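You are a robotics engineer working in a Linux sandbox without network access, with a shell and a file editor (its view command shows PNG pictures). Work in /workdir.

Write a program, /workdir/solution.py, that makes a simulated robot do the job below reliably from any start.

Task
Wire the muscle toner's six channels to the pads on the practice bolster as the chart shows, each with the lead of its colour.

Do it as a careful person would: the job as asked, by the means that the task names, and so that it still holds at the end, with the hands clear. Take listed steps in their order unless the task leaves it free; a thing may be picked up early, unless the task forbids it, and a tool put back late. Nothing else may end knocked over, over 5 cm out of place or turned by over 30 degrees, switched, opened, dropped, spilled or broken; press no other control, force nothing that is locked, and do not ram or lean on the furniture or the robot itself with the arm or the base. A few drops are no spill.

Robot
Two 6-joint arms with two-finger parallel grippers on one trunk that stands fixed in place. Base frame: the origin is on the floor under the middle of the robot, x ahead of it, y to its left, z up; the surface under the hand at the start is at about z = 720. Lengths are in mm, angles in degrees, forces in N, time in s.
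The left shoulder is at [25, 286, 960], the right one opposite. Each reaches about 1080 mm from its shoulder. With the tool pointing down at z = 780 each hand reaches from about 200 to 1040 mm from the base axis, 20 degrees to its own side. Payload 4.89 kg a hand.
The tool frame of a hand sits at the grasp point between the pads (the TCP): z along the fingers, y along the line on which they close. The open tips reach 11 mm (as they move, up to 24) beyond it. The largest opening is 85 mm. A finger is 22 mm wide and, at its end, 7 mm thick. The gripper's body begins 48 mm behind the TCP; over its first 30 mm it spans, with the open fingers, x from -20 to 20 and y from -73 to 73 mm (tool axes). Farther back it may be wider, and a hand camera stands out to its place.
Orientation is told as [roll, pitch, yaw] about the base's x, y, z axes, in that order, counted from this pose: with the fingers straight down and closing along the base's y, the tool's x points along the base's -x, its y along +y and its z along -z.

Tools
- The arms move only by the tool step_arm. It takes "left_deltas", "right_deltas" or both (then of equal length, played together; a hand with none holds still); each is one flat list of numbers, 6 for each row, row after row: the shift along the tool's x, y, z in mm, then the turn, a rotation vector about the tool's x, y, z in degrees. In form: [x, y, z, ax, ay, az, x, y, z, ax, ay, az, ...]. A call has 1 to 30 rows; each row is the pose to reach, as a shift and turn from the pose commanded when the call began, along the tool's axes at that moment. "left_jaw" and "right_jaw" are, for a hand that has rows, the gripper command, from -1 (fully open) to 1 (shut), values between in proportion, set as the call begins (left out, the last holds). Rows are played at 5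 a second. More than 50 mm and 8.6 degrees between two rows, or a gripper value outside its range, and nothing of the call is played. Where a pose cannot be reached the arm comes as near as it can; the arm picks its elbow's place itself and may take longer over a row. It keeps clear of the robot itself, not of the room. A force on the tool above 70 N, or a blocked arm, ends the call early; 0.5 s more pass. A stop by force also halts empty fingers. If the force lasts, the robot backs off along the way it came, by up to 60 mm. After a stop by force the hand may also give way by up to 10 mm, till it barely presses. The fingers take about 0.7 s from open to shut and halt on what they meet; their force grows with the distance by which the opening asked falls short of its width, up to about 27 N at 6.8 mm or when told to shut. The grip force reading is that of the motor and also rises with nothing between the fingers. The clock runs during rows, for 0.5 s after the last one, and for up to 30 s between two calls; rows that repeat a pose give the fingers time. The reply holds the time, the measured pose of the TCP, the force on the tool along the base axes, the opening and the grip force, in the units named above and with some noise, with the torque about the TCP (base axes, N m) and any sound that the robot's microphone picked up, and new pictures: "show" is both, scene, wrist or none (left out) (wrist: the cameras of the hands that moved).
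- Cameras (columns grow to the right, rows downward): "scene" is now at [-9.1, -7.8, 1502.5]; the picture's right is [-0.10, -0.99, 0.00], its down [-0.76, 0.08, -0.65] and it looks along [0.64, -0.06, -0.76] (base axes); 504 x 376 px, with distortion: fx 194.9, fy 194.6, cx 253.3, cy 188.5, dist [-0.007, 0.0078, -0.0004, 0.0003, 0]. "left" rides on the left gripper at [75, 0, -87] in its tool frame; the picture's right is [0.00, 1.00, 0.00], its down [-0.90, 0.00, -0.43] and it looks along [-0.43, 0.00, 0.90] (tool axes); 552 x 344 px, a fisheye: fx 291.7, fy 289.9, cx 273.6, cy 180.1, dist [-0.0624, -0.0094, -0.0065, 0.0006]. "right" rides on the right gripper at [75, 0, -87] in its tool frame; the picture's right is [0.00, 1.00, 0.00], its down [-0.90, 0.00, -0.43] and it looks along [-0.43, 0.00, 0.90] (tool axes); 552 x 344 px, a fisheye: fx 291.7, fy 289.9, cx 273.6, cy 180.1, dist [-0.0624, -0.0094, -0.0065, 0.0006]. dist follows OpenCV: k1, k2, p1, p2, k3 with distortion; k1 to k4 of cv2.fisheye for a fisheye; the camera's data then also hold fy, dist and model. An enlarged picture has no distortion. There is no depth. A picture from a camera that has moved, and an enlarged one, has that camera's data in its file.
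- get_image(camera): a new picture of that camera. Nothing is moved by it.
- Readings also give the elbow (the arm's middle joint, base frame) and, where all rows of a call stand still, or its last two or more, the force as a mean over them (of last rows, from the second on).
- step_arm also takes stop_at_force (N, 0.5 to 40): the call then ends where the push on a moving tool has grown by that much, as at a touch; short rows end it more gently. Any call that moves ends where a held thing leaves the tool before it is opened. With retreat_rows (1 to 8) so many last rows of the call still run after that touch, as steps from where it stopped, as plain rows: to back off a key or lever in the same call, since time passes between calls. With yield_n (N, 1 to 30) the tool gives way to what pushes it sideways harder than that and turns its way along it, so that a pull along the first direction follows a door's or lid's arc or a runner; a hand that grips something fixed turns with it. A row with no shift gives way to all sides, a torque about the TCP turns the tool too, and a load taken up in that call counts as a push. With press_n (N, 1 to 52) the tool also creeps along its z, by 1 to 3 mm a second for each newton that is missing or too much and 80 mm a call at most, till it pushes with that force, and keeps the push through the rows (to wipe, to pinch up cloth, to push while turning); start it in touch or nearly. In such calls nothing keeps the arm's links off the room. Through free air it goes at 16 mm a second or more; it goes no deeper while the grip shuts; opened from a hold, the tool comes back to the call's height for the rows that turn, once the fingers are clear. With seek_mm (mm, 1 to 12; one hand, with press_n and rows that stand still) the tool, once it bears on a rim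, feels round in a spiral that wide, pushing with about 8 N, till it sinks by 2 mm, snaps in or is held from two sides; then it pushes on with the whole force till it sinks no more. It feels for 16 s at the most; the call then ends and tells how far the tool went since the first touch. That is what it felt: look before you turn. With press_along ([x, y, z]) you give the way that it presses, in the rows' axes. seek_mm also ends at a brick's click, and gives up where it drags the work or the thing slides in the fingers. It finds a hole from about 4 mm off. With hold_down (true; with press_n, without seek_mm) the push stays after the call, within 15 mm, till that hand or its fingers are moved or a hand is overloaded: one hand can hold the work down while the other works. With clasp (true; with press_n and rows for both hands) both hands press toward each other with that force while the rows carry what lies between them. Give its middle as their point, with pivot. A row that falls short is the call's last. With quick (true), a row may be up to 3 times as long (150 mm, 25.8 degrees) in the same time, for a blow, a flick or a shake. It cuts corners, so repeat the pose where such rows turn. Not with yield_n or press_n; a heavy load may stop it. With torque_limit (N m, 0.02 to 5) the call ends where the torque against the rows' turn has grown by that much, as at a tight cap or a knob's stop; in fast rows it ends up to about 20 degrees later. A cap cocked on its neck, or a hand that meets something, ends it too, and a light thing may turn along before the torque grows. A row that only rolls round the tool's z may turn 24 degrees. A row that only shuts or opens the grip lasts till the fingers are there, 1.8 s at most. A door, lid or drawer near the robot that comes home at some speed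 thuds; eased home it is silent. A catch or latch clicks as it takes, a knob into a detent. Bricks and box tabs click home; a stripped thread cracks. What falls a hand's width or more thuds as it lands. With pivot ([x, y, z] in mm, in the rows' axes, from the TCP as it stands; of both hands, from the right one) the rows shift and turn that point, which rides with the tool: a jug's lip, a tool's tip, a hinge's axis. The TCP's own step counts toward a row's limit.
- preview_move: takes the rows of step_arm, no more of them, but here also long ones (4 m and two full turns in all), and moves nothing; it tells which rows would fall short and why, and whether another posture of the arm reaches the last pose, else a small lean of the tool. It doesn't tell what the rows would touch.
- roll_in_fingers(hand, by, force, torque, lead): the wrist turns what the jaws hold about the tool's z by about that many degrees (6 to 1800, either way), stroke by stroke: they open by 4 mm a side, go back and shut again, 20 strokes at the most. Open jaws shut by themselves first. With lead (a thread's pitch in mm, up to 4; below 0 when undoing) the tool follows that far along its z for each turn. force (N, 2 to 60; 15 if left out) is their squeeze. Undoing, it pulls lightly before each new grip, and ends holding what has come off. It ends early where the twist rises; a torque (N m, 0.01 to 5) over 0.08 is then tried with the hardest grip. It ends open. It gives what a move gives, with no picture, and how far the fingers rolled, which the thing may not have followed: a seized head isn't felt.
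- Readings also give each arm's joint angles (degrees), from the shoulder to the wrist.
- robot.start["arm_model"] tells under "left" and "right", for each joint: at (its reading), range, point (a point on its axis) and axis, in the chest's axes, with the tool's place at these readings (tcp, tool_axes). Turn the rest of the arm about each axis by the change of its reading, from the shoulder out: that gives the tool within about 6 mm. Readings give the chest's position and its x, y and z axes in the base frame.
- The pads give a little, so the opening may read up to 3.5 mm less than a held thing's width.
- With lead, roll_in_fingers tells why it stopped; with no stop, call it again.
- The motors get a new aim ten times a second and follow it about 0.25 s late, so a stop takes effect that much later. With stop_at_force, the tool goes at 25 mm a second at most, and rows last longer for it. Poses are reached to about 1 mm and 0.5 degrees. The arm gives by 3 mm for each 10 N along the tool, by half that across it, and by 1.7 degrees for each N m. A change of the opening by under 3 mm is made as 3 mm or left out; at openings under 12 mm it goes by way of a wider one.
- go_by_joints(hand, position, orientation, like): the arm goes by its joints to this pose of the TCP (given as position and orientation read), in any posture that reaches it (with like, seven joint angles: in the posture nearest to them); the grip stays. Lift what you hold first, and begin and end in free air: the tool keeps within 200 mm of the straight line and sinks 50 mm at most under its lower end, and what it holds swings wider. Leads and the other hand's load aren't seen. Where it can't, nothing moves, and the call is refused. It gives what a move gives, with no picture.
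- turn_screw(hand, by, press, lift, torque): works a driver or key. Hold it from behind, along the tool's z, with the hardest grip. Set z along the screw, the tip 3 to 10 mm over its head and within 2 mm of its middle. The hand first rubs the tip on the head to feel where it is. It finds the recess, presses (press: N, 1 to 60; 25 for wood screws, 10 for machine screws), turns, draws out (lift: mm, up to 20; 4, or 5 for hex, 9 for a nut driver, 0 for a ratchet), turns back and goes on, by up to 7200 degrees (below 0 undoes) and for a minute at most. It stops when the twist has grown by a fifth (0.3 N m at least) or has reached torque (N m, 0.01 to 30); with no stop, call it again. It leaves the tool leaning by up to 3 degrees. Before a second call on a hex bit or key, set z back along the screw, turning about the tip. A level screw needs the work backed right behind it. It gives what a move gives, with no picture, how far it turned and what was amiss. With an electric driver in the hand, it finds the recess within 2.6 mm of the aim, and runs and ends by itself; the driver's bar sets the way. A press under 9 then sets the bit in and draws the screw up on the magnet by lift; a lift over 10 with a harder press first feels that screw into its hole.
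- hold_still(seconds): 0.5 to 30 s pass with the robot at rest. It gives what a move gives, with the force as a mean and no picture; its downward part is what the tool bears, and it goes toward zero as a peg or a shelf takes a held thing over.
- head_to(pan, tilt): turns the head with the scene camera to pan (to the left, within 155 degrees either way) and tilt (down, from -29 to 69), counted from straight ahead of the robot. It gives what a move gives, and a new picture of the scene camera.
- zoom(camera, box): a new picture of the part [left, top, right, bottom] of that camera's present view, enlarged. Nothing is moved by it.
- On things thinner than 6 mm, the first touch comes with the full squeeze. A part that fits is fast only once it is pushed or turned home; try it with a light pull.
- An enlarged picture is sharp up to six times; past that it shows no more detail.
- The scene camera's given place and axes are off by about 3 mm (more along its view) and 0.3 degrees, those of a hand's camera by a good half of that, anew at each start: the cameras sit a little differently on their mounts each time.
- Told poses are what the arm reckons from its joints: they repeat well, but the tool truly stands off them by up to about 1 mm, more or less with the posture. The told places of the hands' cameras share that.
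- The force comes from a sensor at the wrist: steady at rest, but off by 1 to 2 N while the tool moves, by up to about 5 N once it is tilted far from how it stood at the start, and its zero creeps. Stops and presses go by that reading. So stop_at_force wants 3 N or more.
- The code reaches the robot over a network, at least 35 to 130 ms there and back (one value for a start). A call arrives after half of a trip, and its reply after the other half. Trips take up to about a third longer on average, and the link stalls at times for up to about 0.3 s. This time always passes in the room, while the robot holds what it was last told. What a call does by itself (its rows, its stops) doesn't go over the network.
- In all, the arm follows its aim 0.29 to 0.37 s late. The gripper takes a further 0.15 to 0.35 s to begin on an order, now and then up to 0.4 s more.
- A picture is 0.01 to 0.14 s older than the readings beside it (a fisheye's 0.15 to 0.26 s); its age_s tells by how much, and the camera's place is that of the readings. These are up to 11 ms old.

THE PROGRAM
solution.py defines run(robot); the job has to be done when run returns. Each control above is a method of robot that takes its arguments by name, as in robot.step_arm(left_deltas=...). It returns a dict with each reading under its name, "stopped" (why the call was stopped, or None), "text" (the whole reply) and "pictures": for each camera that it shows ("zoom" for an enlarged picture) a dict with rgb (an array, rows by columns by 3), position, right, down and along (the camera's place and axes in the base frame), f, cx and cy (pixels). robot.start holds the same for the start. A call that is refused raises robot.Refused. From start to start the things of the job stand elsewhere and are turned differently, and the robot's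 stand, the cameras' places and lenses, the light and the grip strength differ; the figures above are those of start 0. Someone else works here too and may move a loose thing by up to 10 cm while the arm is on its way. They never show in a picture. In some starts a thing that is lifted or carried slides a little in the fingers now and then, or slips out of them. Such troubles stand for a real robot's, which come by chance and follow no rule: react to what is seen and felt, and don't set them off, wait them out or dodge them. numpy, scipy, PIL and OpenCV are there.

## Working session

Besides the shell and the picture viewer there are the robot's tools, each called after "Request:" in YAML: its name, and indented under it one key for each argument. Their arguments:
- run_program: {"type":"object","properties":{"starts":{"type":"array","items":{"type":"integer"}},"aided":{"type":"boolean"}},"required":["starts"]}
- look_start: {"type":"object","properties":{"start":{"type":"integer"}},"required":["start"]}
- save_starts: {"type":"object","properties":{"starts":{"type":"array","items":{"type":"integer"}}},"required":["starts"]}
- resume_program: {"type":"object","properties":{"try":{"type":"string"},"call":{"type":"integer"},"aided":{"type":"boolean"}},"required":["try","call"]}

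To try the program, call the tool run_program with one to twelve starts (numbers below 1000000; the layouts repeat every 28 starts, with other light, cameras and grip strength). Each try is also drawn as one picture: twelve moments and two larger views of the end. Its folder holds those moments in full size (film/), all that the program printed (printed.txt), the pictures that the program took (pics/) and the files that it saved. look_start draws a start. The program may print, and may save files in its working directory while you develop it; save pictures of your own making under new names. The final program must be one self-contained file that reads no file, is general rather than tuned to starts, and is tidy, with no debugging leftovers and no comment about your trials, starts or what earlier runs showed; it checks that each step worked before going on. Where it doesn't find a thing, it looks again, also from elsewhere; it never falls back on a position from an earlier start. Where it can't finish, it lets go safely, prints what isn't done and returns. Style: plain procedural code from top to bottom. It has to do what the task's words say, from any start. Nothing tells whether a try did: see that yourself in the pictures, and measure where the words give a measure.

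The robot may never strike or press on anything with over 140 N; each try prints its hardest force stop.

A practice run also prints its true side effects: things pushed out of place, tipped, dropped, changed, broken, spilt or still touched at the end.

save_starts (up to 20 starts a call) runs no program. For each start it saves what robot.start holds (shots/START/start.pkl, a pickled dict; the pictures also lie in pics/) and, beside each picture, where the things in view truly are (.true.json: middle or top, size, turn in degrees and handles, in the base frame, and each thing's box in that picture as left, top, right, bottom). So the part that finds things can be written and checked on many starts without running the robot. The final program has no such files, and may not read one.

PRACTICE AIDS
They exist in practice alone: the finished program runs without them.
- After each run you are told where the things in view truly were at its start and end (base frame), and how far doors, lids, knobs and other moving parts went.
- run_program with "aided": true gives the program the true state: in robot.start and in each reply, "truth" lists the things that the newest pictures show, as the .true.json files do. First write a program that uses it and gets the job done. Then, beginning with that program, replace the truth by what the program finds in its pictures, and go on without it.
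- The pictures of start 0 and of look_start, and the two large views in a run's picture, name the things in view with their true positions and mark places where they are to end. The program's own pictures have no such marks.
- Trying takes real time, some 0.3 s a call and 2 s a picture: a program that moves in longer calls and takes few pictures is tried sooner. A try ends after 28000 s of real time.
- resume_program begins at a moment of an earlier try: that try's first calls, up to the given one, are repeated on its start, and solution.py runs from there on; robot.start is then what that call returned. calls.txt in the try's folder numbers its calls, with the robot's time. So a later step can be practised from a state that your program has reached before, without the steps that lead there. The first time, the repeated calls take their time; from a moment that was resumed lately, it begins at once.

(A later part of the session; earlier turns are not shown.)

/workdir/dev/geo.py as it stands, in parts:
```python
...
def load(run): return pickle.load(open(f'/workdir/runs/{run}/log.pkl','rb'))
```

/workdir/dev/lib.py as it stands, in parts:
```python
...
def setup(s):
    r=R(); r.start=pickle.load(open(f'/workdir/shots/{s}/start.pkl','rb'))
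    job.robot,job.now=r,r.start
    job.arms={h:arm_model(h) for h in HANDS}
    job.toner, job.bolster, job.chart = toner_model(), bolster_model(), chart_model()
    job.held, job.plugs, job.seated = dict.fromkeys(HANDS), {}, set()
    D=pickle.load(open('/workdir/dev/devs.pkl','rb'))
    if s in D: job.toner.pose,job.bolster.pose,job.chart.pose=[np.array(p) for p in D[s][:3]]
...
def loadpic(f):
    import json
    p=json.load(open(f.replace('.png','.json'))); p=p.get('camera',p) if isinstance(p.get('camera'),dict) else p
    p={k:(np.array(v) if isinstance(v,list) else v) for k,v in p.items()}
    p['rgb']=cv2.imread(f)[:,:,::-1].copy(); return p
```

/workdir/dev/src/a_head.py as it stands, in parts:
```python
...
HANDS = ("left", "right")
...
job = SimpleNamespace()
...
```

```bash
cd /workdir; cat dev/src/d_arm.py; cat dev/src/e_task.py
```

```text
# ---------------------------------------------------------------- moving the arms
# A stance is a position of the TCP with the tool's axes (the columns of a matrix), both in the base frame.

def call(tool, **arguments):
    reply = getattr(job.robot, tool)(**arguments)
    if "left_position" in reply:
        job.now = reply
    job.snapped = job.snapped or "snap" in "".join(line for line in reply["text"].splitlines() if line.startswith("heard"))
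    snapshot()  #D
    return reply


def stance_of(hand):
    turn = Rotation.from_euler("xyz", job.now[hand + "_orientation"], degrees=True)
    return np.array(job.now[hand + "_position"], float), turn.as_matrix() @ DOWN


def force_on(hand):
    return np.array(job.now[hand + "_wrist_force"], float)


def opening(hand):
    return job.now[hand + "_gripper_width"]


def tool_axes(heading, tilt=0.0, roll=0.0):
    """Axes of a hand that holds a plug of this heading, leaning back by tilt and rolled about the plug."""
    return Rotation.from_euler("ZXY", [heading, roll, -tilt], degrees=True).as_matrix() @ DOWN


def leaning(lean, heading):
    return Rotation.from_rotvec(lean, degrees=True).as_matrix() @ tool_axes(heading)


def lean_and_heading(axes):
    side = np.cross(-UP, axes[:, 2])
    lean = side / max(length(side), 1e-9) * np.degrees(np.arctan2(length(side), -axes[2, 2]))
    upright = Rotation.from_rotvec(-lean, degrees=True).as_matrix() @ axes
    return np.r_[lean, heading_of(-upright[:, 0])]


def arm_model(hand):
    start = job.robot.start
    model, chest, turn = start["arm_model"][hand], np.array(start["chest position"]), np.array(start["chest axes"])
    at, limits, point, axis = (np.array(model[key], float)[JOINTS] for key in ("at", "range", "point", "axis"))
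    return SimpleNamespace(at=at, limits=limits, point=point @ turn + chest, axis=axis @ turn / length(axis)[:, None],
                           tcp=np.array(model["tcp"]) @ turn + chest, axes=(np.array(model["tool_axes"]) @ turn).T)


def solve_arm(hand, position, axes):
    """Joint angles for a stance, or None where it is out of reach."""
    arm = job.arms[hand]
    angles = arm.at.copy()
    for _ in range(40):
        turns = Rotation.from_rotvec(arm.axis * (angles - arm.at)[:, None], degrees=True).as_matrix()
        turn, shift, points, hinges = np.eye(3), np.zeros(3), [], []
        for point, axis, own in zip(arm.point, arm.axis, turns):
            points.append(turn @ point + shift)
            hinges.append(turn @ axis)
            shift, turn = shift + turn @ (point - own @ point), turn @ own
        tcp, tool = turn @ arm.tcp + shift, turn @ arm.axes
        error = np.r_[position - tcp, 200 * np.cross(tool[:, 2], axes[:, 2])]
        if length(error) < 0.5:
            angles[5] = wrap(angles[5] + Rotation.from_matrix(axes @ tool.T).as_rotvec(degrees=True) @ hinges[5])
            return angles
        slope = np.hstack([np.cross(hinges, tcp - np.array(points)), 200 * np.array(hinges)])[:5]
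        change = np.degrees(np.linalg.solve(slope @ slope.T + 100 * np.eye(5), slope @ error))
        angles[:5] = np.clip(angles[:5] + change * min(1, 20 / abs(change).max()), *arm.limits[:5].T)
    return None


def reaches(hand, position, axes, bend=22):
    """Whether the arm gets to a stance with its elbow still bent."""
    angles = solve_arm(hand, position, axes)
    return angles is not None and angles[2] > bend


def wrist_turn(hand, position, axes):
    """The axes nearest to these that the last joint's stops allow, and the turn of the hand's heading to them."""
    angles = solve_arm(hand, position, axes)
    if angles is None:
        raise Trouble(f"the {hand} hand cannot reach a place")
    arm, now = job.arms[hand], job.now[hand + "_joint angles"][6]
    wanted = angles[5] + np.array([-360, 0, 360])
    allowed = np.clip(wanted, *(arm.limits[5] + [3, -3]))
    best = np.argmin(abs(allowed - now) + abs(allowed - wanted) * (6 if job.held[hand] else 20))
    sense = np.sign(arm.axis[5, 2])
    roll = Rotation.from_euler("z", sense * (wanted - allowed)[best], degrees=True).as_matrix()
    return axes @ roll, sense * (allowed[best] - now)


def course(hand, position, axes):
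    """Start and end (position, lean, heading) of a straight move, turning the way that the last joint allows."""
    here, now = stance_of(hand)
    axes, turn = wrist_turn(hand, position, axes)
    start, end = np.r_[here, lean_and_heading(now)], np.r_[position, lean_and_heading(axes)]
    end[6] = start[6] + turn + wrap(end[6] - start[6] - turn)
    return start, end


def jaw_order(width):
    return 1 - 2 * width / 85


def move(goals, step=45.0, rest=1, jaws=None, **options):
    """Take hands (a dict of stances) straight to their goals together; False if a force stopped them."""
    courses = {hand: course(hand, *goal) for hand, goal in goals.items()}
    count = int(np.ceil(max(max(length((b - a)[:3]) / step, length((b - a)[3:]) / 8, 1) for a, b in courses.values())))
    shares = np.arange(1, count + 1) / count
    orders = {hand + "_jaw": jaw_order(width) for hand, width in (jaws or {}).items()}
    for part in np.array_split(shares, (count - 1) // 21 + 1):
        for hand, (start, end) in courses.items():
            here, now = stance_of(hand)
            ways = start + (end - start) * np.r_[part, [1.0] * rest * int(part[-1] == 1)][:, None]
            turns = Rotation.from_matrix([now.T @ leaning(way[3:6], way[6]) for way in ways]).as_rotvec(degrees=True)
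            orders[hand + "_deltas"] = np.hstack([(ways[:, :3] - here) @ now, turns]).ravel().tolist()
        call("step_arm", **orders, **options)
        if job.now["stopped"]:
            break
    for hand, goal in goals.items():  #D
        note("move", hand, goal[0], "off", stance_of(hand)[0] - goal[0], job.now[hand + "_orientation"], "F", force_on(hand), "w", opening(hand), "j7", job.now[hand + "_joint angles"][6], extra())  #D
    return not job.now["stopped"]


def travel(goals, **options):
    """Move through free air, and make sure that the hands got there."""
    free = move(goals, **options)
    if not free or any(length(stance_of(hand)[0] - goal[0]) > 15 for hand, goal in goals.items()):
        raise Trouble("a hand was held up on its way")


def shift(hand, by, rows=1, rest=1, **options):
    """Shift the pose that a hand was last told, and with it any push that it exerts; False if a force stopped it."""
    row = np.r_[np.asarray(by, float) @ stance_of(hand)[1], 0, 0, 0]
    shares = np.r_[np.arange(1, rows + 1) / rows, [1.0] * rest]
    call("step_arm", **{hand + "_deltas": (shares[:, None] * row).ravel().tolist()}, **options)
    note("shift", hand, by, "at", stance_of(hand)[0], "F", force_on(hand), "w", opening(hand), extra())  #D
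    return not job.now["stopped"]


def set_jaws(hand, width):
    shift(hand, np.zeros(3), rest=3, **{hand + "_jaw": jaw_order(width)})


def picture(camera):
    return call("get_image", camera=camera)["pictures"][camera]


def enlarged(camera, view, points):
    """An enlarged picture of the part of a camera's present view that holds these points."""
    pixels = project(view, np.asarray(points, float))
    size = np.array(view["rgb"].shape[1::-1], float)
    shape = size / size[0] if camera == "scene" else np.ones(2)
    half = np.minimum((np.ptp(pixels, axis=0) / shape).max() * shape, size) / 2
    middle = np.clip((pixels.min(0) + pixels.max(0)) / 2, half, size - half)
    return call("zoom", camera=camera, box=np.r_[middle - half, middle + half].tolist())["pictures"]["zoom"]


def box_round(middle, half):
    return middle + half * np.array([[1, 0, 0], [-1, 0, 0], [0, 1, 0], [0, -1, 0]])


# ---------------------------------------------------------------- looking round

def park(*hands):
    """Take empty hands up and out of the head camera's view of the table."""
    low = {hand: stance_of(hand) for hand in hands if stance_of(hand)[0][2] < TABLE + 130}
    if low:
        travel({hand: (position - 100 * axes[:, 2], axes) for hand, (position, axes) in low.items()}, rest=0)
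    travel({hand: (np.array(PARKING[hand][0]), tool_axes(PARKING[hand][1])) for hand in hands}, rest=0)


def locate(device, view, whole):
    """Find a device anywhere in the picture of the whole table, then closely; returns the close picture."""
    look = paleness if device is job.chart else brightness
    rough, _ = fit_device(whole, look(whole), device, np.r_[WORK_MIDDLE[:2], 0], (420, 550, 90), 11)
    close = enlarged("scene", view, box_round(to_base(rough, device.edges[:, :3].mean(0)), 230 if device is job.chart else 190))
    device.pose, score = fit_device(close, look(close), device, rough, (70, 70, 12), 5)
    note("locate", device.name, rough, device.pose, score)  #D
    if score < 0.3:
        raise Trouble(f"the {device.name} is not in sight")
    return close


def survey():
    """Find the toner, the bolster and the chart, and read which lead goes where."""
    for pan, tilt in ((0, 50), (15, 42), (-15, 42)):
        view = call("head_to", pan=pan, tilt=tilt)["pictures"]["scene"]
        whole = enlarged("scene", view, np.vstack([box_round(WORK_MIDDLE + z * UP, 520) for z in (0, 100)]))
        try:
            locate(job.toner, view, whole)
            pads = locate(job.bolster, view, whole)
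            job.wiring = read_chart(locate(job.chart, view, whole), job.chart, pads, job.bolster)
        except Trouble:
            continue
        if job.wiring:
            return
    raise Trouble("the toner, the bolster and the chart could not all be made out")


def to_device(device, points):
    away = points - to_base(device.pose, np.zeros(3))
    return np.stack([away @ unit(device.pose[2]), away @ unit(device.pose[2] - 90), away[..., 2]], -1)


def room_round(points):
    """Distance from each point to the nearest of the toner, the bolster and the chart's board."""
    def from_box(local, low, high):
        return length(np.maximum(np.maximum(low - local, local - high), 0))

    board = to_device(job.chart, points) @ np.array([[0.866, 0, -0.5], on_chart(1, 0), on_chart(0, 1)]).T
    bolster = to_device(job.bolster, points)
    return np.min([from_box(to_device(job.toner, points), (0, -139, 0), (149, 139, 92)),
                   from_box(bolster, (-16, -157, 0), (72, 157, 42)), from_box(bolster, (0, -133, 0), (56, 133, 69)),
                   from_box(board, (-3, -210, 0), (3, 210, 300))], 0)


def loose_plugs(pic, mask, middle, size, step):
    """Plugs that lie on the table, without those printed on the chart or seated in a device."""
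    plugs = []
    for plug in find_plugs(pic, mask, middle, size, step):
        sight = np.asarray(pic["position"]) - plug.place
        line = plug.place + np.arange(0, 300, 4)[:, None] * sight / sight[2]
        seated = any(length(line - seat(device, colour)).min() < 22 for colour, device in seated_ends())
        if plug.score > 0.5 and not seated and room_round(line).min() > 0:
            plugs.append(plug)
    return plugs


def seated_ends():
    return [(colour, device) for colour in LEADS for device in (job.toner, job.bolster) if (colour, device.name) in job.seated]


def hole_of(device, colour):
    return device.holes[job.wiring[colour][device is job.bolster]]


def seat(device, colour, back=0.0, up=0.0):
    """The place of a lead's plug when it is home in a device, or that far before and above it."""
    return to_base(device.pose, hole_of(device, colour) + (-BARREL - back, 0, up))


def find_leads(colours):
    """The loose plugs of these colours, as the head camera sees them."""
    view = picture("scene")
    known = [plug.place for colour in colours for plug in job.plugs.get(colour, [])]
    if not known:
        whole = enlarged("scene", view, box_round(WORK_MIDDLE, 520))
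        masks = colour_masks(whole)
        known = [plug.place for colour in colours for plug in loose_plugs(whole, masks[colour], WORK_MIDDLE, 1040, 2.0)[:2]]
    if not known:
        raise Trouble("no loose plug is in sight")
    middle = (np.min(known, 0) + np.max(known, 0)) / 2
    half = max(220, np.ptp(known, axis=0).max() / 2 + 80)
    pic = enlarged("scene", view, box_round(middle, half))
    masks = colour_masks(pic)
    for colour in colours:
        job.plugs[colour] = loose_plugs(pic, masks[colour], middle, 3 * half, 1.2)[:2]
        note("plugs", colour, *[np.r_[p.place[:2], p.heading, p.score * 10] for p in job.plugs[colour]])  #D


# ---------------------------------------------------------------- picking up plugs

def grasp_stance(hand, plug):
    """The stance in which the fingertips stand on the table on either side of a plug's barrel."""
    axes = tool_axes(plug.heading, TILT[hand])
    height = FINGERTIP * -axes[2, 2] + 11 * abs(axes[2, 0])
    return plug.place - 3 * unit(plug.heading) + axes[:, 2] * (height - RADIUS) / axes[2, 2], axes


def hand_room(position, axes):
    return (room_round(position + HAND_SHAPE[:, :3] @ axes.T) - HAND_SHAPE[:, 3]).min()


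def can_take(hand, plug):
    position, axes = grasp_stance(hand, plug)
    return reaches(hand, position, axes, 15) and reaches(hand, position + 70 * UP, axes, 10) and hand_room(position, axes) > 0


def look_closely(hand, colour, plug):
    """Bring the hand over a plug and find it again with the hand's camera."""
    for height in (65, 65, 65, 65):
        position, axes = grasp_stance(hand, plug)
        over = position + height * UP + (20 - 2 * TILT[hand]) * unit(plug.heading)
        if length((stance_of(hand)[0] - over)[:2]) > 80:
            travel({hand: (over + 50 * UP, axes)} if reaches(hand, over + 50 * UP, axes, 5) else {hand: (over, axes)}, rest=0, jaws={hand: 24})
        travel({hand: (over, axes)}, rest=2, jaws={hand: 24})
        pic = picture(hand)
        plugs = loose_plugs(pic, colour_masks(pic)[colour], plug.place, 300, 0.7)
        note("close", colour, *[np.r_[p.place[:2], p.heading, p.score * 10] for p in plugs])  #D
        if not plugs:
            break
        seen = max(plugs, key=lambda other: other.score - length(other.place - plug.place) / 120)
        if length(seen.place - plug.place) < 35 and abs(wrap(seen.heading - plug.heading)) < 30:
            return seen
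        plug = seen
    raise Trouble(f"the {colour} plug is not where it was")


def pick(hand, colour, plug):
    """Take a plug by its barrel, as deep between the fingers as the table allows, and lift it."""
    plug = look_closely(hand, colour, plug)
    low, axes = grasp_stance(hand, plug)
    travel({hand: (low + 20 * UP, axes)}, step=25)
    move({hand: (low + 5.5 * UP, axes)}, step=5, rest=0, stop_at_force=4)
    set_jaws(hand, 16)
    shift(hand, -10 * UP, rows=4, rest=0, stop_at_force=3.5)
    raised = stance_of(hand)[0][2] - low[2]
    shift(hand, 1.8 * UP, rest=0)
    set_jaws(hand, 0)
    position, axes = stance_of(hand)
    lying = plug.place + (raised if abs(raised) < 2 else 0) * UP
    offset = axes.T @ (lying - position) * (1, 0, 1)
    note("PICK", hand, colour, "raised", raised, "width", opening(hand), "offset", offset)  #D
    if raised > 6 or not 11 < opening(hand) < 13.4:
        set_jaws(hand, 22)
        travel({hand: (position + 70 * UP, axes)})
        raise Trouble(f"the {colour} plug did not come between the fingers")
    job.held[hand] = SimpleNamespace(colour=colour, offset=offset, tilt=TILT[hand])
    carry({hand: (position + 60 * UP, axes)}, step=20)


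def carry(goals, step=35.0, **options):
    """Move hands that hold plugs, and forget those that have slipped out on the way."""
    free = move(goals, step=step, **options)
    lost = [hand for hand in HANDS if job.held[hand] and opening(hand) < 9]
    for hand in lost:
        job.held[hand] = None
    if lost:
        raise Trouble("a plug has slipped out of the fingers")
    if not free:
        raise Trouble("a hand was held up on its way")


def holding(hand, place, heading, rolls=(0, 10, 20, 30, 40)):
    """The stance that puts the held plug at a place, rolled about the plug as far as the arm's reach demands."""
    grip = job.held[hand]
    for roll in rolls:
        axes = tool_axes(heading, grip.tilt, roll)
        if reaches(hand, place - axes @ grip.offset, axes):
            break
    return place - axes @ grip.offset, axes


# ---------------------------------------------------------------- plugging in

def refit(hand, device):
    """Find a device again from the hand that hovers before it."""
    pic = picture(hand)
    image = brightness(pic)
    hidden = cv2.dilate(sum(colour_masks(pic).values()), None, iterations=2)
    cv2.fillPoly(hidden, [FINGERS_IN_VIEW], 1)
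    image[hidden > 0] = np.nan
    pose, score = fit_device(pic, image, device, device.pose, (110, 110, 12), 5)
    note("refit", hand, device.name, pose, "by", pose - device.pose, "score", score)  #D
    if score < 0.15:
        raise Trouble(f"the {device.name} is not where it was")
    device.pose = pose
    return pic


def slot_view(hand):
    """An enlarged picture of the held plug and what lies before it, seen between the fingers."""
    return call("zoom", camera=hand, box=[228, 205, 320, 297])["pictures"]["zoom"]


def measure_grip(hand, pic):
    """Correct the record of where the plug sits in the fingers by the front edge of its barrel."""
    grip = job.held[hand]
    position, axes = stance_of(hand)
    own = axes @ tool_axes(0, grip.tilt).T
    top = position + axes @ grip.offset + RADIUS * own[:, 2]
    mask = sample(pic, colour_masks(pic)[grip.colour], grid(top + 10 * own[:, 0], own[:, 1], own[:, 0], 24, 40, 0.1))
    rows = np.flatnonzero((mask > 0.5).sum(1) > 30)
    if len(rows) < 30:
        raise Trouble(f"the {grip.colour} plug is not seen in the fingers")
    front = rows.max() / 10 - 10 + 0.3
    columns = np.flatnonzero(mask[max(0, rows.max() - 110):rows.max() - 60].mean(0) > 0.5)
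    aside = (columns.min() + columns.max()) / 20 - 12
    grip.offset = grip.offset + axes.T @ own @ (front - BARREL, aside, 0)
    note("grip", hand, "front", front - BARREL, "aside", aside, "wide", np.ptp(columns) / 10)  #D


def find_hole(pic, device, hole):
    """The pixel of the dark hole that is expected at a point of a device's front, or None."""
    points = grid(hole, unit(device.pose[2] - 90), UP, 22, 22, 0.2)
    face = cv2.GaussianBlur(sample(pic, brightness(pic), points), (0, 0), 3)
    spokes = [(int(round(18 * np.sin(t))), int(round(18 * np.cos(t)))) for t in np.radians(np.arange(0, 360, 45))]
    core = cv2.GaussianBlur(face, (0, 0), 4)
    contrast = np.sort([np.roll(face, spoke, (0, 1)) for spoke in spokes], 0)[1] - core
    contrast = contrast[18:-18, 18:-18]
    row, column = np.unravel_index(contrast.argmax(), contrast.shape)
    note("hole", (column + 18) * 0.2 - 11, (row + 18) * 0.2 - 11, "contrast", contrast.max())  #D
    return project(pic, points[row + 18, column + 18]) if contrast.max() > 0.15 else None


def plug_place(hand):
    position, axes = stance_of(hand)
    return position + axes @ job.held[hand].offset


def steer(hand, place):
    """Shift the held plug to a place, to within half a millimetre."""
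    for _ in range(3):
        error = place - plug_place(hand)
        if length(error) < 0.5:
            return
        shift(hand, error, rows=int(length(error) / 15) + 1)


def hover_stance(hand, device):
    return holding(hand, seat(device, job.held[hand].colour, 35, 80), device.pose[2])


def start_plug(hand, device):
    """From above the hole, bring the pin before it and slide it in until it meets the catch."""
    colour = job.held[hand].colour
    inward = unit(device.pose[2])
    carry({hand: holding(hand, seat(device, colour, 22), device.pose[2])}, step=20, rest=2)
    pic = slot_view(hand)
    measure_grip(hand, pic)
    hole = to_base(device.pose, hole_of(device, colour))
    pixel = find_hole(pic, device, hole)
    if pixel is not None:
        hole = on_plane(pic, pixel, hole, UP)
    for attempt in range(4):
        steer(hand, hole - (TIP + 4) * inward)
        shift(hand, 16 * inward, rows=5, rest=0, stop_at_force=7)
        depth = (plug_place(hand) - hole) @ inward + TIP
        note("START", hand, colour, attempt, "depth", depth, "F", force_on(hand) @ inward, force_on(hand)[2])  #D
        if depth > 3.5:
            return
        pic = slot_view(hand)
        tip = plug_place(hand) + TIP * inward
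        pixel = find_hole(pic, device, tip)
        shift(hand, -5 * inward)
        if pixel is not None:
            hole = on_plane(pic, pixel, tip, inward)
    raise Trouble(f"the {colour} plug does not go into the {device.name}")


def push_home(hand, device):
    """Push a started plug on until it snaps in; False if the device gives way first."""
    inward = unit(device.pose[2])
    begun = stance_of(hand)[0]
    snapped, hardest = False, 0
    for _ in range(20):
        shift(hand, 2 * inward)
        snapped = "snap" in job.now["text"]
        push, gone = -force_on(hand) @ inward, (stance_of(hand)[0] - begun) @ inward
        note("   push", push, "gone", gone)  #D
        if snapped or push > 45 or (gone > 7 and push < hardest + 0.5):
            break
        hardest = max(hardest, push)
    note("HOME", hand, device.name, hole_of(device, job.held[hand].colour)[1], snapped, "hardest", hardest, "gone", gone)  #D
    shift(hand, -push / 2.2 * inward)
    return snapped


def let_go(hand):
    position, axes = stance_of(hand)
    set_jaws(hand, 24)
    job.held[hand] = None
    travel({hand: (position - 85 * axes[:, 2], axes)}, step=25, rest=0)


def hold_down(hand, point, axes):
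    """Press the shut fingers on a point of a device's top, so that it does not slide."""
    touch = point - FINGERTIP * axes[:, 2]
    travel({hand: (touch + 70 * UP - 30 * axes[:, 2], axes)}, jaws={hand: 0}, rest=0)
    travel({hand: (touch + 18 * UP, axes)}, step=25)
    if shift(hand, -30 * UP, rows=6, rest=0, stop_at_force=5):
        raise Trouble("the fingers did not meet the device's top")
    shift(hand, np.zeros(3), rest=7, press_n=32, press_along=(-UP @ axes).tolist(), hold_down=True)


def lift_off(hand):
    position, axes = stance_of(hand)
    move({hand: (position + 60 * UP - 40 * axes[:, 2], axes)}, step=25, rest=0)


def hold_bolster(colour):
    pad = job.bolster.holes[max(0, job.wiring[colour][1] - 2)]
    hold_down("left", to_base(job.bolster.pose, pad + (36, 0, 14)), tool_axes(job.bolster.pose[2], 0, -30))


def wire(colour):
    first, second = sorted(job.plugs[colour], key=lambda plug: (not can_take("left", plug), to_device(job.bolster, plug.place) @ (1, 1, 0)))
    pick("left", colour, first)
    heading = job.bolster.pose[2]
    aside = to_device(job.bolster, second.place) + (-110, -180, 120)
    carry({"left": (to_base(job.bolster.pose, aside), stance_of("left")[1])})
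    pick("right", colour, second)
    carry({hand: (stance_of(hand)[0] * (1, 1, 0) + (TABLE + 340) * UP, stance_of(hand)[1]) for hand in HANDS})
    for height in (330, 140):
        carry({hand: holding(hand, to_base(job.bolster.pose, (-140, across, height)), heading) for hand, across in zip(HANDS, (-170, 90))})
    picture("scene")  #D
    carry({"left": hover_stance("left", job.toner), "right": hover_stance("right", job.bolster)}, rest=2)
    refit("left", job.toner)
    start_plug("left", job.toner)
    if push_home("left", job.toner):
        job.seated.add((colour, "toner"))
    let_go("left")
    refit("right", job.bolster)
    hold_bolster(colour)
    start_plug("right", job.bolster)
    if push_home("right", job.bolster):
        job.seated.add((colour, "bolster"))
    let_go("right")
    lift_off("left")
    park(*HANDS)


def run(robot):
    job.robot, job.now = robot, robot.start
    job.arms = {hand: arm_model(hand) for hand in HANDS}
    job.toner, job.bolster, job.chart = toner_model(), bolster_model(), chart_model()
    job.held, job.plugs, job.seated = dict.fromkeys(HANDS), {}, set()
    park(*HANDS)
    survey()
    todo = list(LEADS)
    for _ in range(NLEADS):
        find_leads(todo)
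        if not any(len(job.plugs[c]) == 2 for c in todo):
            break
        colour = max((c for c in todo if len(job.plugs[c]) == 2), key=lambda c: (any(can_take("left", p) for p in job.plugs[c]), sum(to_device(job.bolster, p.place)[1] for p in job.plugs[c])))
        todo.remove(colour)
        try:
            wire(colour)
        except Trouble as trouble:
            note("TROUBLE", colour, str(trouble))
            picture("scene")
            for hand in HANDS:
                if job.held[hand]:
                    set_jaws(hand, 24)
                    job.held[hand] = None
            try:
                park(*HANDS)
            except Trouble:
                break
    picture("scene")
```

```bash
cd /workdir; cat dev/lib.py dev/exp.sh dev/exp_base.py dev/t_hold.py dev/t_top.py dev/t_mat.py dev/mont.py; ls runs runs/014* | head -80; ls shots/0 shots/0/*
```

```text
import glob,pickle,re,sys
src=''.join(open(f).read() for f in sorted(glob.glob('/workdir/dev/src/[a-z]_*.py'))).replace('open("log.txt", "w")','sys.stdout')
exec(src)
class R: pass
def setup(s):
    r=R(); r.start=pickle.load(open(f'/workdir/shots/{s}/start.pkl','rb'))
    job.robot,job.now=r,r.start
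    job.arms={h:arm_model(h) for h in HANDS}
    job.toner, job.bolster, job.chart = toner_model(), bolster_model(), chart_model()
    job.held, job.plugs, job.seated = dict.fromkeys(HANDS), {}, set()
    D=pickle.load(open('/workdir/dev/devs.pkl','rb'))
    if s in D: job.toner.pose,job.bolster.pose,job.chart.pose=[np.array(p) for p in D[s][:3]]
ST=[1,2,3,4,5,6,7,8,9,12,16,17]
def loadpic(f):
    import json
    p=json.load(open(f.replace('.png','.json'))); p=p.get('camera',p) if isinstance(p.get('camera'),dict) else p
    p={k:(np.array(v) if isinstance(v,list) else v) for k,v in p.items()}
    p['rgb']=cv2.imread(f)[:,:,::-1].copy(); return p
#!/bin/bash
cd /workdir; cat dev/src/[a-z]_*.py dev/exp_base.py $1 > solution.py; python -c "import ast;ast.parse(open('solution.py').read())"

def begin(robot):
    job.robot, job.now = robot, robot.start
    job.held = dict.fromkeys(HANDS)
    call("hold_still", seconds=0.5)

def frame(heading):
    return np.array([unit(heading), unit(heading + 90), UP])

def show(tag, hand, heading, origin):
    A = frame(heading)
    p, ax = stance_of(hand)
    print("%-8s t %.1f pos %s ori %s F %s M %s w %.1f %s" % (tag, job.now["time"], (A @ (p - origin)).round(1), np.round(job.now[hand + "_orientation"], 1), (A @ force_on(hand)).round(1), (A @ np.array(job.now[hand + "_moment"]) * 1000).round(0), opening(hand), " | ".join(l[:230] for l in job.now["text"].split("\n") if l and not l.startswith(("left_", "right_", "chest", "head", "time", "left joints", "right joints", "stops so")))))
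exec(open('dev/lib.py').read())
for s in ST:
    setup(s); line='%2d chest %s'%(s,np.round(job.robot.start['chest position']))
    base=job.arms['right'].point[0]
    for su in ((20,126),(120,126)):
        P=to_base(job.toner.pose,(*su,92)); d=heading_of(P-base); line+=' | r=%d'%length((P-base)[:2])
        best=None
        for lean in (55,60,65,70,75):
            for dd in (-10,-5,0,5,10):
                ax=tool_axes(d+dd+180,-lean)
                for extra in range(60,-80,-4):
                    q=solve_arm('right',P+extra*unit(d)-FINGERTIP*ax[:,2]+11*ax[:,0],ax)
                    if q is not None and q[2]>8: break
                if best is None or extra>best[0]: best=(extra,lean,dd,np.round(q).tolist())
        line+=' %s'%(best,)
    print(line)
exec(open('dev/lib.py').read())
sys.path.insert(0,'dev')
from mont import mont
from geo import load
ims=[]
for s in ST:
    setup(s); L=load(f'011_start{s}')
    pics=[x[1] for x in L if isinstance(x[1],dict) and 'rgb' in x[1]]
    if s==1: print([(x[0],x[1]['rgb'].shape,round(x[1]['f'])) for x in L if isinstance(x[1],dict) and 'rgb' in x[1]])
    p=pics[0]
    b=job.bolster.pose
    G=grid(to_base(b,(60,0,0)),unit(b[2]-90),-unit(b[2]),1300,760,3.2)
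    im=sample(p,p['rgb'],G)[:,:,::-1].copy()
    for v in (-200,-100): y=int((380+60-v)/3.2); im[y,::3]=(255,0,0)
    for u in (-400,-200,0,200,400): x=int((650+u)/3.2); im[::3,x]=(255,0,0)
    ims.append(im)
mont(ims,'v/a.png',4,1,ST)
exec(open('dev/lib.py').read())
sys.path.insert(0,'dev')
from mont import mont
import time
ims=[]
for s in range(1,9):
    setup(s); p=loadpic(f'runs/015_start{s}/pics/003_zoom.png'); m=mat_model(); b=job.bolster.pose
    t=time.time(); pose,sc=fit_device(p,greenness(p),m,np.r_[to_base(b,(-160,-135,0))[:2],b[2]],(130,130,15),8)
    print(s,pose.round(1),round(sc,2),round(time.time()-t,1))
    G=grid(to_base(pose,(330,0,0)),unit(pose[2]-90),-unit(pose[2]),1300,800,3.2)
    im=sample(p,p['rgb'],G)[:,:,::-1].copy()
    for v in (0,390,-25): y=int(round((400+330-v)/3.2)); im[y,::4]=(255,0,0)
    for u in (-310,310,600): x=int(round((650+u)/3.2)); im[::4,x]=(255,0,0)
    ims.append(im)
mont(ims,'v/a.png',4,1)
import sys,cv2,numpy as np
def mont(ims,out,cols=3,scale=1.0,labels=None):
    ims=[cv2.resize(i,None,fx=scale,fy=scale,interpolation=cv2.INTER_AREA if scale<1 else cv2.INTER_CUBIC) for i in ims]
    H=max(i.shape[0] for i in ims);W=max(i.shape[1] for i in ims)
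    ims=[cv2.copyMakeBorder(i,0,H-i.shape[0],0,W-i.shape[1],0) for i in ims]
    if labels:
        for i,l in zip(ims,labels): cv2.putText(i,str(l),(3,14),0,.5,(0,0,0),3);cv2.putText(i,str(l),(3,14),0,.5,(0,255,255),1)
    while len(ims)%cols: ims.append(np.zeros_like(ims[0]))
    cv2.imwrite(out,np.vstack([np.hstack(ims[k:k+cols]) for k in range(0,len(ims),cols)]))
if __name__=='__main__':
    out,cols,scale=sys.argv[1],int(sys.argv[2]),float(sys.argv[3])
    mont([cv2.imread(f) for f in sys.argv[4:]],out,cols,scale,[f.split('/')[-1] for f in sys.argv[4:]])
runs:
002_start1
003_start0
004_start0
005_start0
006_start0
007_start0
008_start0
009_start0
010_start0
011_start1
011_start12
011_start16
011_start17
011_start2
011_start3
011_start4
011_start5
011_start6
011_start7
011_start8
011_start9
012_start0
013_start0
014_start0
015_start1
015_start2
015_start3
015_start4
015_start5
015_start6
015_start7
015_start8
016_start8
017_start8
018_start8

runs/014_start0:
calls.txt
film
film.png
pics
printed.txt
solution.py
shots/0/start.pkl

shots/0:
pics
start.pkl

shots/0/pics:
000_left.json
000_left.png
000_left.true.json
000_right.json
000_right.png
000_right.true.json
000_scene.json
000_scene.png
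000_scene.true.json
```

Request:
look_start:
  start: 3

```text
time: 0.0
left_position: [558.6, 47.3, 1068.5]
left_orientation: [0.0, 0.0, 0.0]
left_wrist_force: [0.0, 0.0, 0.0]
left_moment: [0.0, 0.0, 0.0]
left_gripper_width: 85.3
left_grasp_force: 0.1
left_joint angles: [24.3, 16.4, 0.0, 81.9, 98.4, 90.0, 24.4]
left_elbow: [167.0, 364.3, 1368.0]
right_position: [534.0, -461.1, 1069.5]
right_orientation: [0.1, -0.1, 0.0]
right_wrist_force: [0.0, 0.0, 0.0]
right_moment: [0.0, 0.0, 0.0]
right_gripper_width: 85.3
right_grasp_force: 0.0
right_joint angles: [-21.4, -3.9, 0.0, 104.5, 100.6, 89.9, -21.3]
right_elbow: [36.1, -402.9, 1384.0]
chest position: [-0.1, 0.1, 960.1]
chest axes: [[1.0, 0.0004, 0.0], [-0.0004, 1.0, 0.0], [0.0, 0.0, 1.0]]
head pan, tilt: [-9.6, 45.1]
pictures: runs/019_start3/pics/000_scene.png, runs/019_start3/pics/000_right.png, runs/019_start3/pics/000_left.png
```

View /workdir/runs/014_start0/film.png

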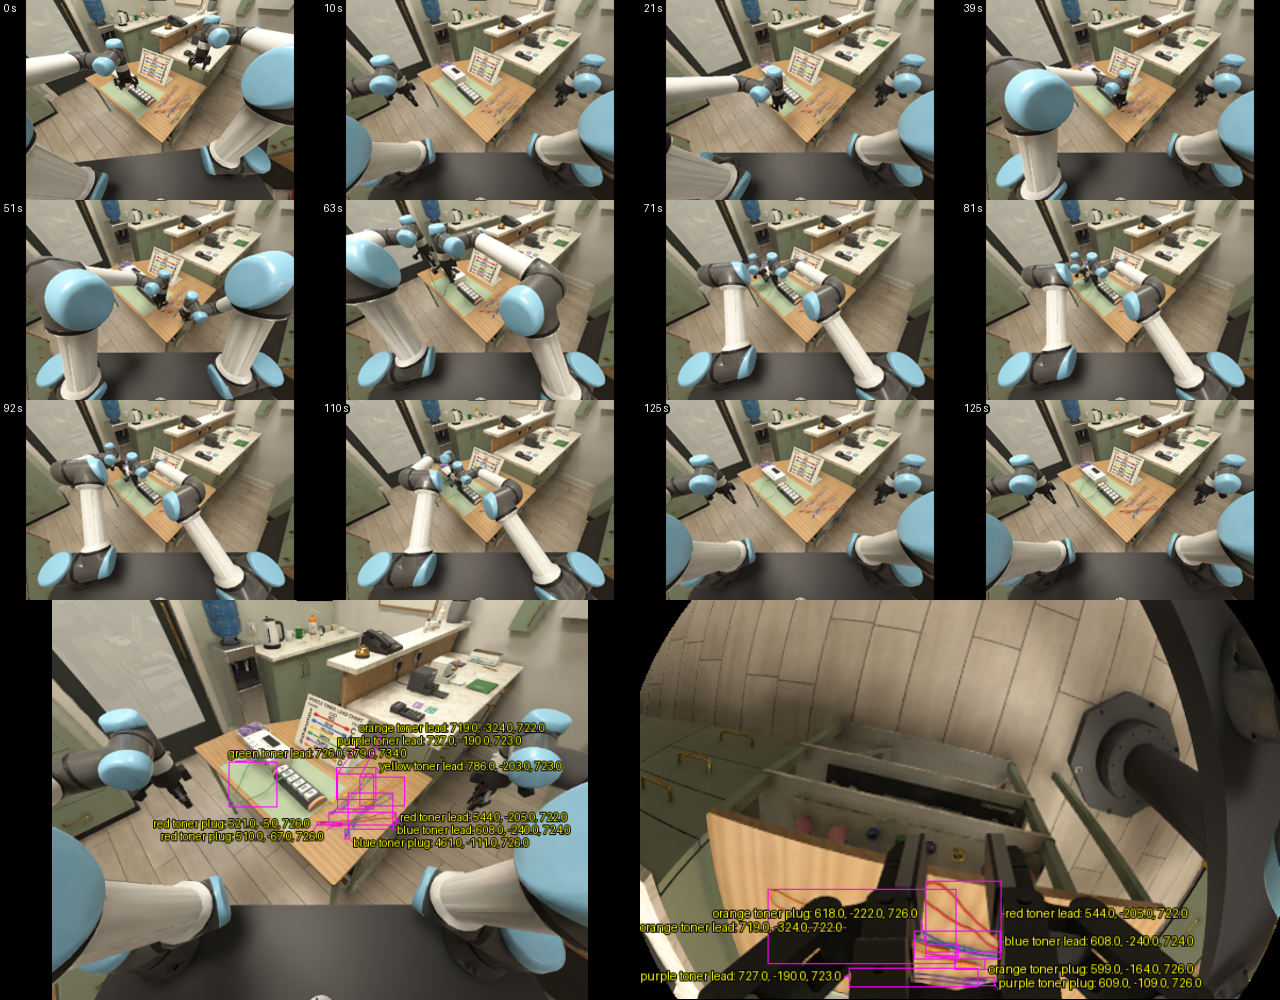

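View /workdir/v/a.png

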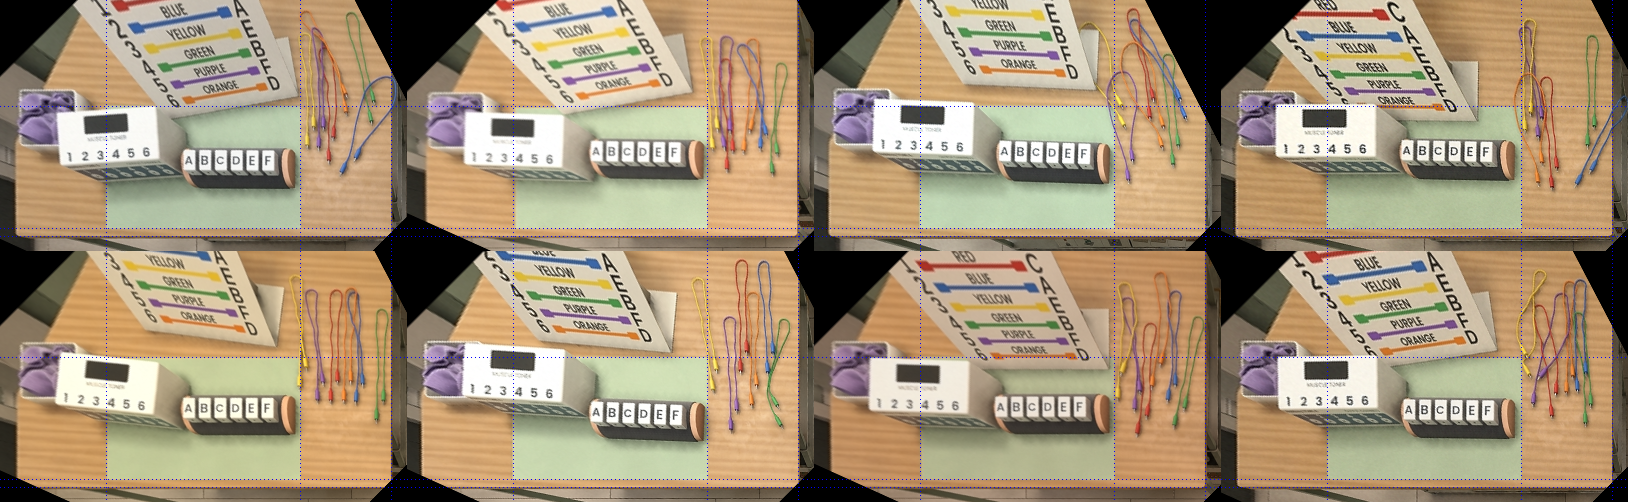

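```bash
cd /workdir; for r in 016 017 018; do echo == $r; grep -i -m3 "felt\|seek\|sank\|since" runs/${r}_start8/printed.txt | cut -c1-500; done; cat dev/t_or.py | head -30; python - <<'E'
exec(open('dev/lib.py').read())
import os
for f in sorted(glob.glob('runs/015_start1/pics/00*.png')):
    p=loadpic(f); print(f,p['rgb'].shape,p['f'],p['cx'],p['cy'],p.get('model'))
setup(1)
for h in HANDS: print(job.arms[h].point.round(),job.arms[h].limits)
import json; print(json.dumps(json.load(open('shots/3/pics/000_scene.true.json')))[:2500])
E
tail -5 runs/015_start1/calls.txt | cut -c1-200
```

```text
== 016
seek     t 82.4 pos [ 9.4 -0.1  1.3] ori [  0.   -7.7 -43.8] F [-2.7  0.8 -0.2] M [  48. -121.   80.] w 12.0 the left tool went since the first touch: [5.2, -5.3, 0.9] | stopped in row 2 (left hand): it sank and bears again, or is held from two sides; the commanded pose is now the measured one
== 017
seek     t 82.4 pos [ 9.4 -0.1  1.3] ori [  0.   -7.7 -43.8] F [-2.7  0.8 -0.2] M [  48. -121.   80.] w 12.0 the left tool went since the first touch: [5.2, -5.3, 0.9] | stopped in row 2 (left hand): it sank and bears again, or is held from two sides; the commanded pose is now the measured one
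== 018
seek     t 82.4 pos [ 9.4 -0.1  1.3] ori [  0.   -7.7 -43.8] F [-2.7  0.8 -0.2] M [  48. -121.   80.] w 12.0 the left tool went since the first touch: [5.2, -5.3, 0.9] | stopped in row 2 (left hand): it sank and bears again, or is held from two sides; the commanded pose is now the measured one
exec(open('dev/lib.py').read())
R_='runs/015_start'
p=loadpic(R_+'6/pics/135_left.png'); im=cv2.GaussianBlur(p['rgb'],(0,0),.7)
for y in (150,165): print(im[y,262:290:2].tolist())
print(im[80,296:326:2].tolist())
p=loadpic(R_+'8/pics/114_left.png'); im=cv2.GaussianBlur(p['rgb'],(0,0),.7)
print(im[168,260:292:2].tolist())
import sys; sys.path.insert(0,'dev')
from mont import mont
ims=[]
for f in ('6/pics/135_left.png','8/pics/114_left.png','4/pics/116_left.png'):
    p=loadpic(R_+f); M=colour_masks(p); o=np.zeros_like(p['rgb'])
    for c in LEADS: o[M[c]>0]=LEADS[c]
    ims.append(o[:230,100:450,::-1].copy())
mont(ims,'v/a.png',3,1.2)
runs/015_start1/pics/000_left.png (344, 552, 3) 291.7 273.6 180.1 fisheye
runs/015_start1/pics/000_right.png (344, 552, 3) 291.7 273.6 180.1 fisheye
runs/015_start1/pics/000_scene.png (376, 504, 3) 221.3 253.3 188.5 radial
runs/015_start1/pics/002_scene.png (376, 504, 3) 221.3 253.3 188.5 radial
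runs/015_start1/pics/003_zoom.png (376, 504, 3) 470.8 275.8 194.0 None
runs/015_start1/pics/004_zoom.png (376, 504, 3) 1555.2 639.4 537.1 None
runs/015_start1/pics/005_zoom.png (376, 504, 3) 1356.9 370.1 267.0 None
runs/015_start1/pics/007_zoom.png (376, 504, 3) 1245.6 165.9 483.9 None
runs/015_start1/pics/008_scene.png (376, 504, 3) 221.3 253.3 188.5 radial
runs/015_start1/pics/009_zoom.png (376, 504, 3) 513.5 276.1 177.5 None
[[  60.  420.  960.]
 [  16.  289.  960.]
 [ 124.  391. 1379.]
 [ 494.  266. 1344.]
 [ 454.  146. 1344.]
 [ 548.  114. 1244.]] [[-170.  170.]
 [ -95.  112.]
 [   2.  164.]
 [ -66.  273.]
 [-170.  170.]
 [-175.  175.]]
[[  60. -420.  960.]
 [ 109. -291.  960.]
 [  41. -406. 1384.]
 [ 393. -539. 1275.]
 [ 439. -421. 1275.]
 [ 532. -456. 1175.]] [[-170.  170.]
 [ -95.  112.]
 [   2.  164.]
 [ -66.  273.]
 [-170.  170.]
 [-175.  175.]]
{"time_s": 0.0, "things": [{"name": "red toner lead", "centre": [802.0, -453.0, 723.0], "corners": [[921.0, -516.0, 722.0], [661.0, -349.0, 726.0], [661.0, -349.0, 726.0], [908.0, -539.0, 724.0]], "top_z": 726.0, "box": [308, 155, 331, 199]}, {"name": "red toner plug", "centre": [642.0, -334.0, 726.0], "size": [12.0, 12.0, 52.0], "yaw": 52.0, "tilt": 90, "foot_top_z": [720.0, 733.0], "box": [303, 199, 308, 208]}, {"name": "red toner plug", "centre": [678.0, -383.0, 726.0], "size": [12.0, 12.0, 52.0], "yaw": 58.0, "tilt": 90, "foot_top_z": [719.0, 733.0], "box": [312, 191, 316, 200]}, {"name": "blue toner lead", "centre": [755.0, -476.0, 724.0], "corners": [[891.0, -496.0, 725.0], [588.0, -420.0, 727.0], [588.0, -420.0, 727.0], [888.0, -516.0, 723.0]], "top_z": 728.0, "box": [321, 160, 335, 210]}, {"name": "blue toner plug", "centre": [565.0, -411.0, 726.0], "size": [12.0, 12.0, 52.0], "yaw": 69.0, "tilt": 89, "foot_top_z":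 [719.0, 734.0], "box": [330, 210, 333, 221]}, {"name": "blue toner plug", "centre": [618.0, -441.0, 727.0], "size": [12.0, 12.0, 52.0], "yaw": 65.0, "tilt": 87, "foot_top_z": [718.0, 735.0], "box": [332, 199, 336, 209]}, {"name": "yellow toner lead", "centre": [866.0, -331.0, 724.0], "corners": [[988.0, -368.0, 725.0], [706.0, -262.0, 726.0], [706.0, -262.0, 726.0], [969.0, -408.0, 726.0]], "top_z": 726.0, "box": [280, 150, 303, 193]}, {"name": "yellow toner plug", "centre": [683.0, -255.0, 726.0], "size": [12.0, 12.0, 52.0], "yaw": 72.0, "tilt": 90, "foot_top_z": [720.0, 732.0], "box": [282, 193, 286, 203]}, {"name": "yellow toner plug", "centre": [734.0, -293.0, 726.0], "size": [12.0, 12.0, 52.0], "yaw": 72.0, "tilt": 90, "foot_top_z": [720.0, 732.0], "box": [288, 184, 291, 193]}, {"name": "green toner lead", "centre": [634.0, -417.0, 722.0], "corners": [[743.0, -502.0, 722.0], [505.0, -297.0, 726.0], [505.0, -297.0, 726.0], [725.0, -517.0, 722.0]], "top_z": 726.0, "box": [307, 182, 341, 233]}, {"name": "green toner plug", "centre": [486.0, -282.0, 726.0], "size": [12.0, 12.0, 52.0], "yaw": 51.0, "tilt": 90, "foot_top_z": [720.0, 733.0], "box": [302, 233, 308, 244]}, {"name": "green toner plug", "centre": [517.0, -336.0, 726.0], "size": [12.0, 12.0, 52.0], "yaw": 51.0, "tilt": 90, "foot_top_z": [720.0, 733.0], "box": [314, 224, 319, 234]}, {"name": "purple toner lead", "centre": [702.0, -275.0, 723.0], "corners": [[809.0, -346.0, 724.0], [570.0, -161.0, 726.0], [570.0, -161.0, 726.0], [785.0, -379.0, 722.0]], "top_z": 729.0, "box": [26
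285 414.0 s step_arm
286 417.0 s step_arm
287 417.1 s get_image
288 417.2 s zoom
289 417.7 s get_image
```

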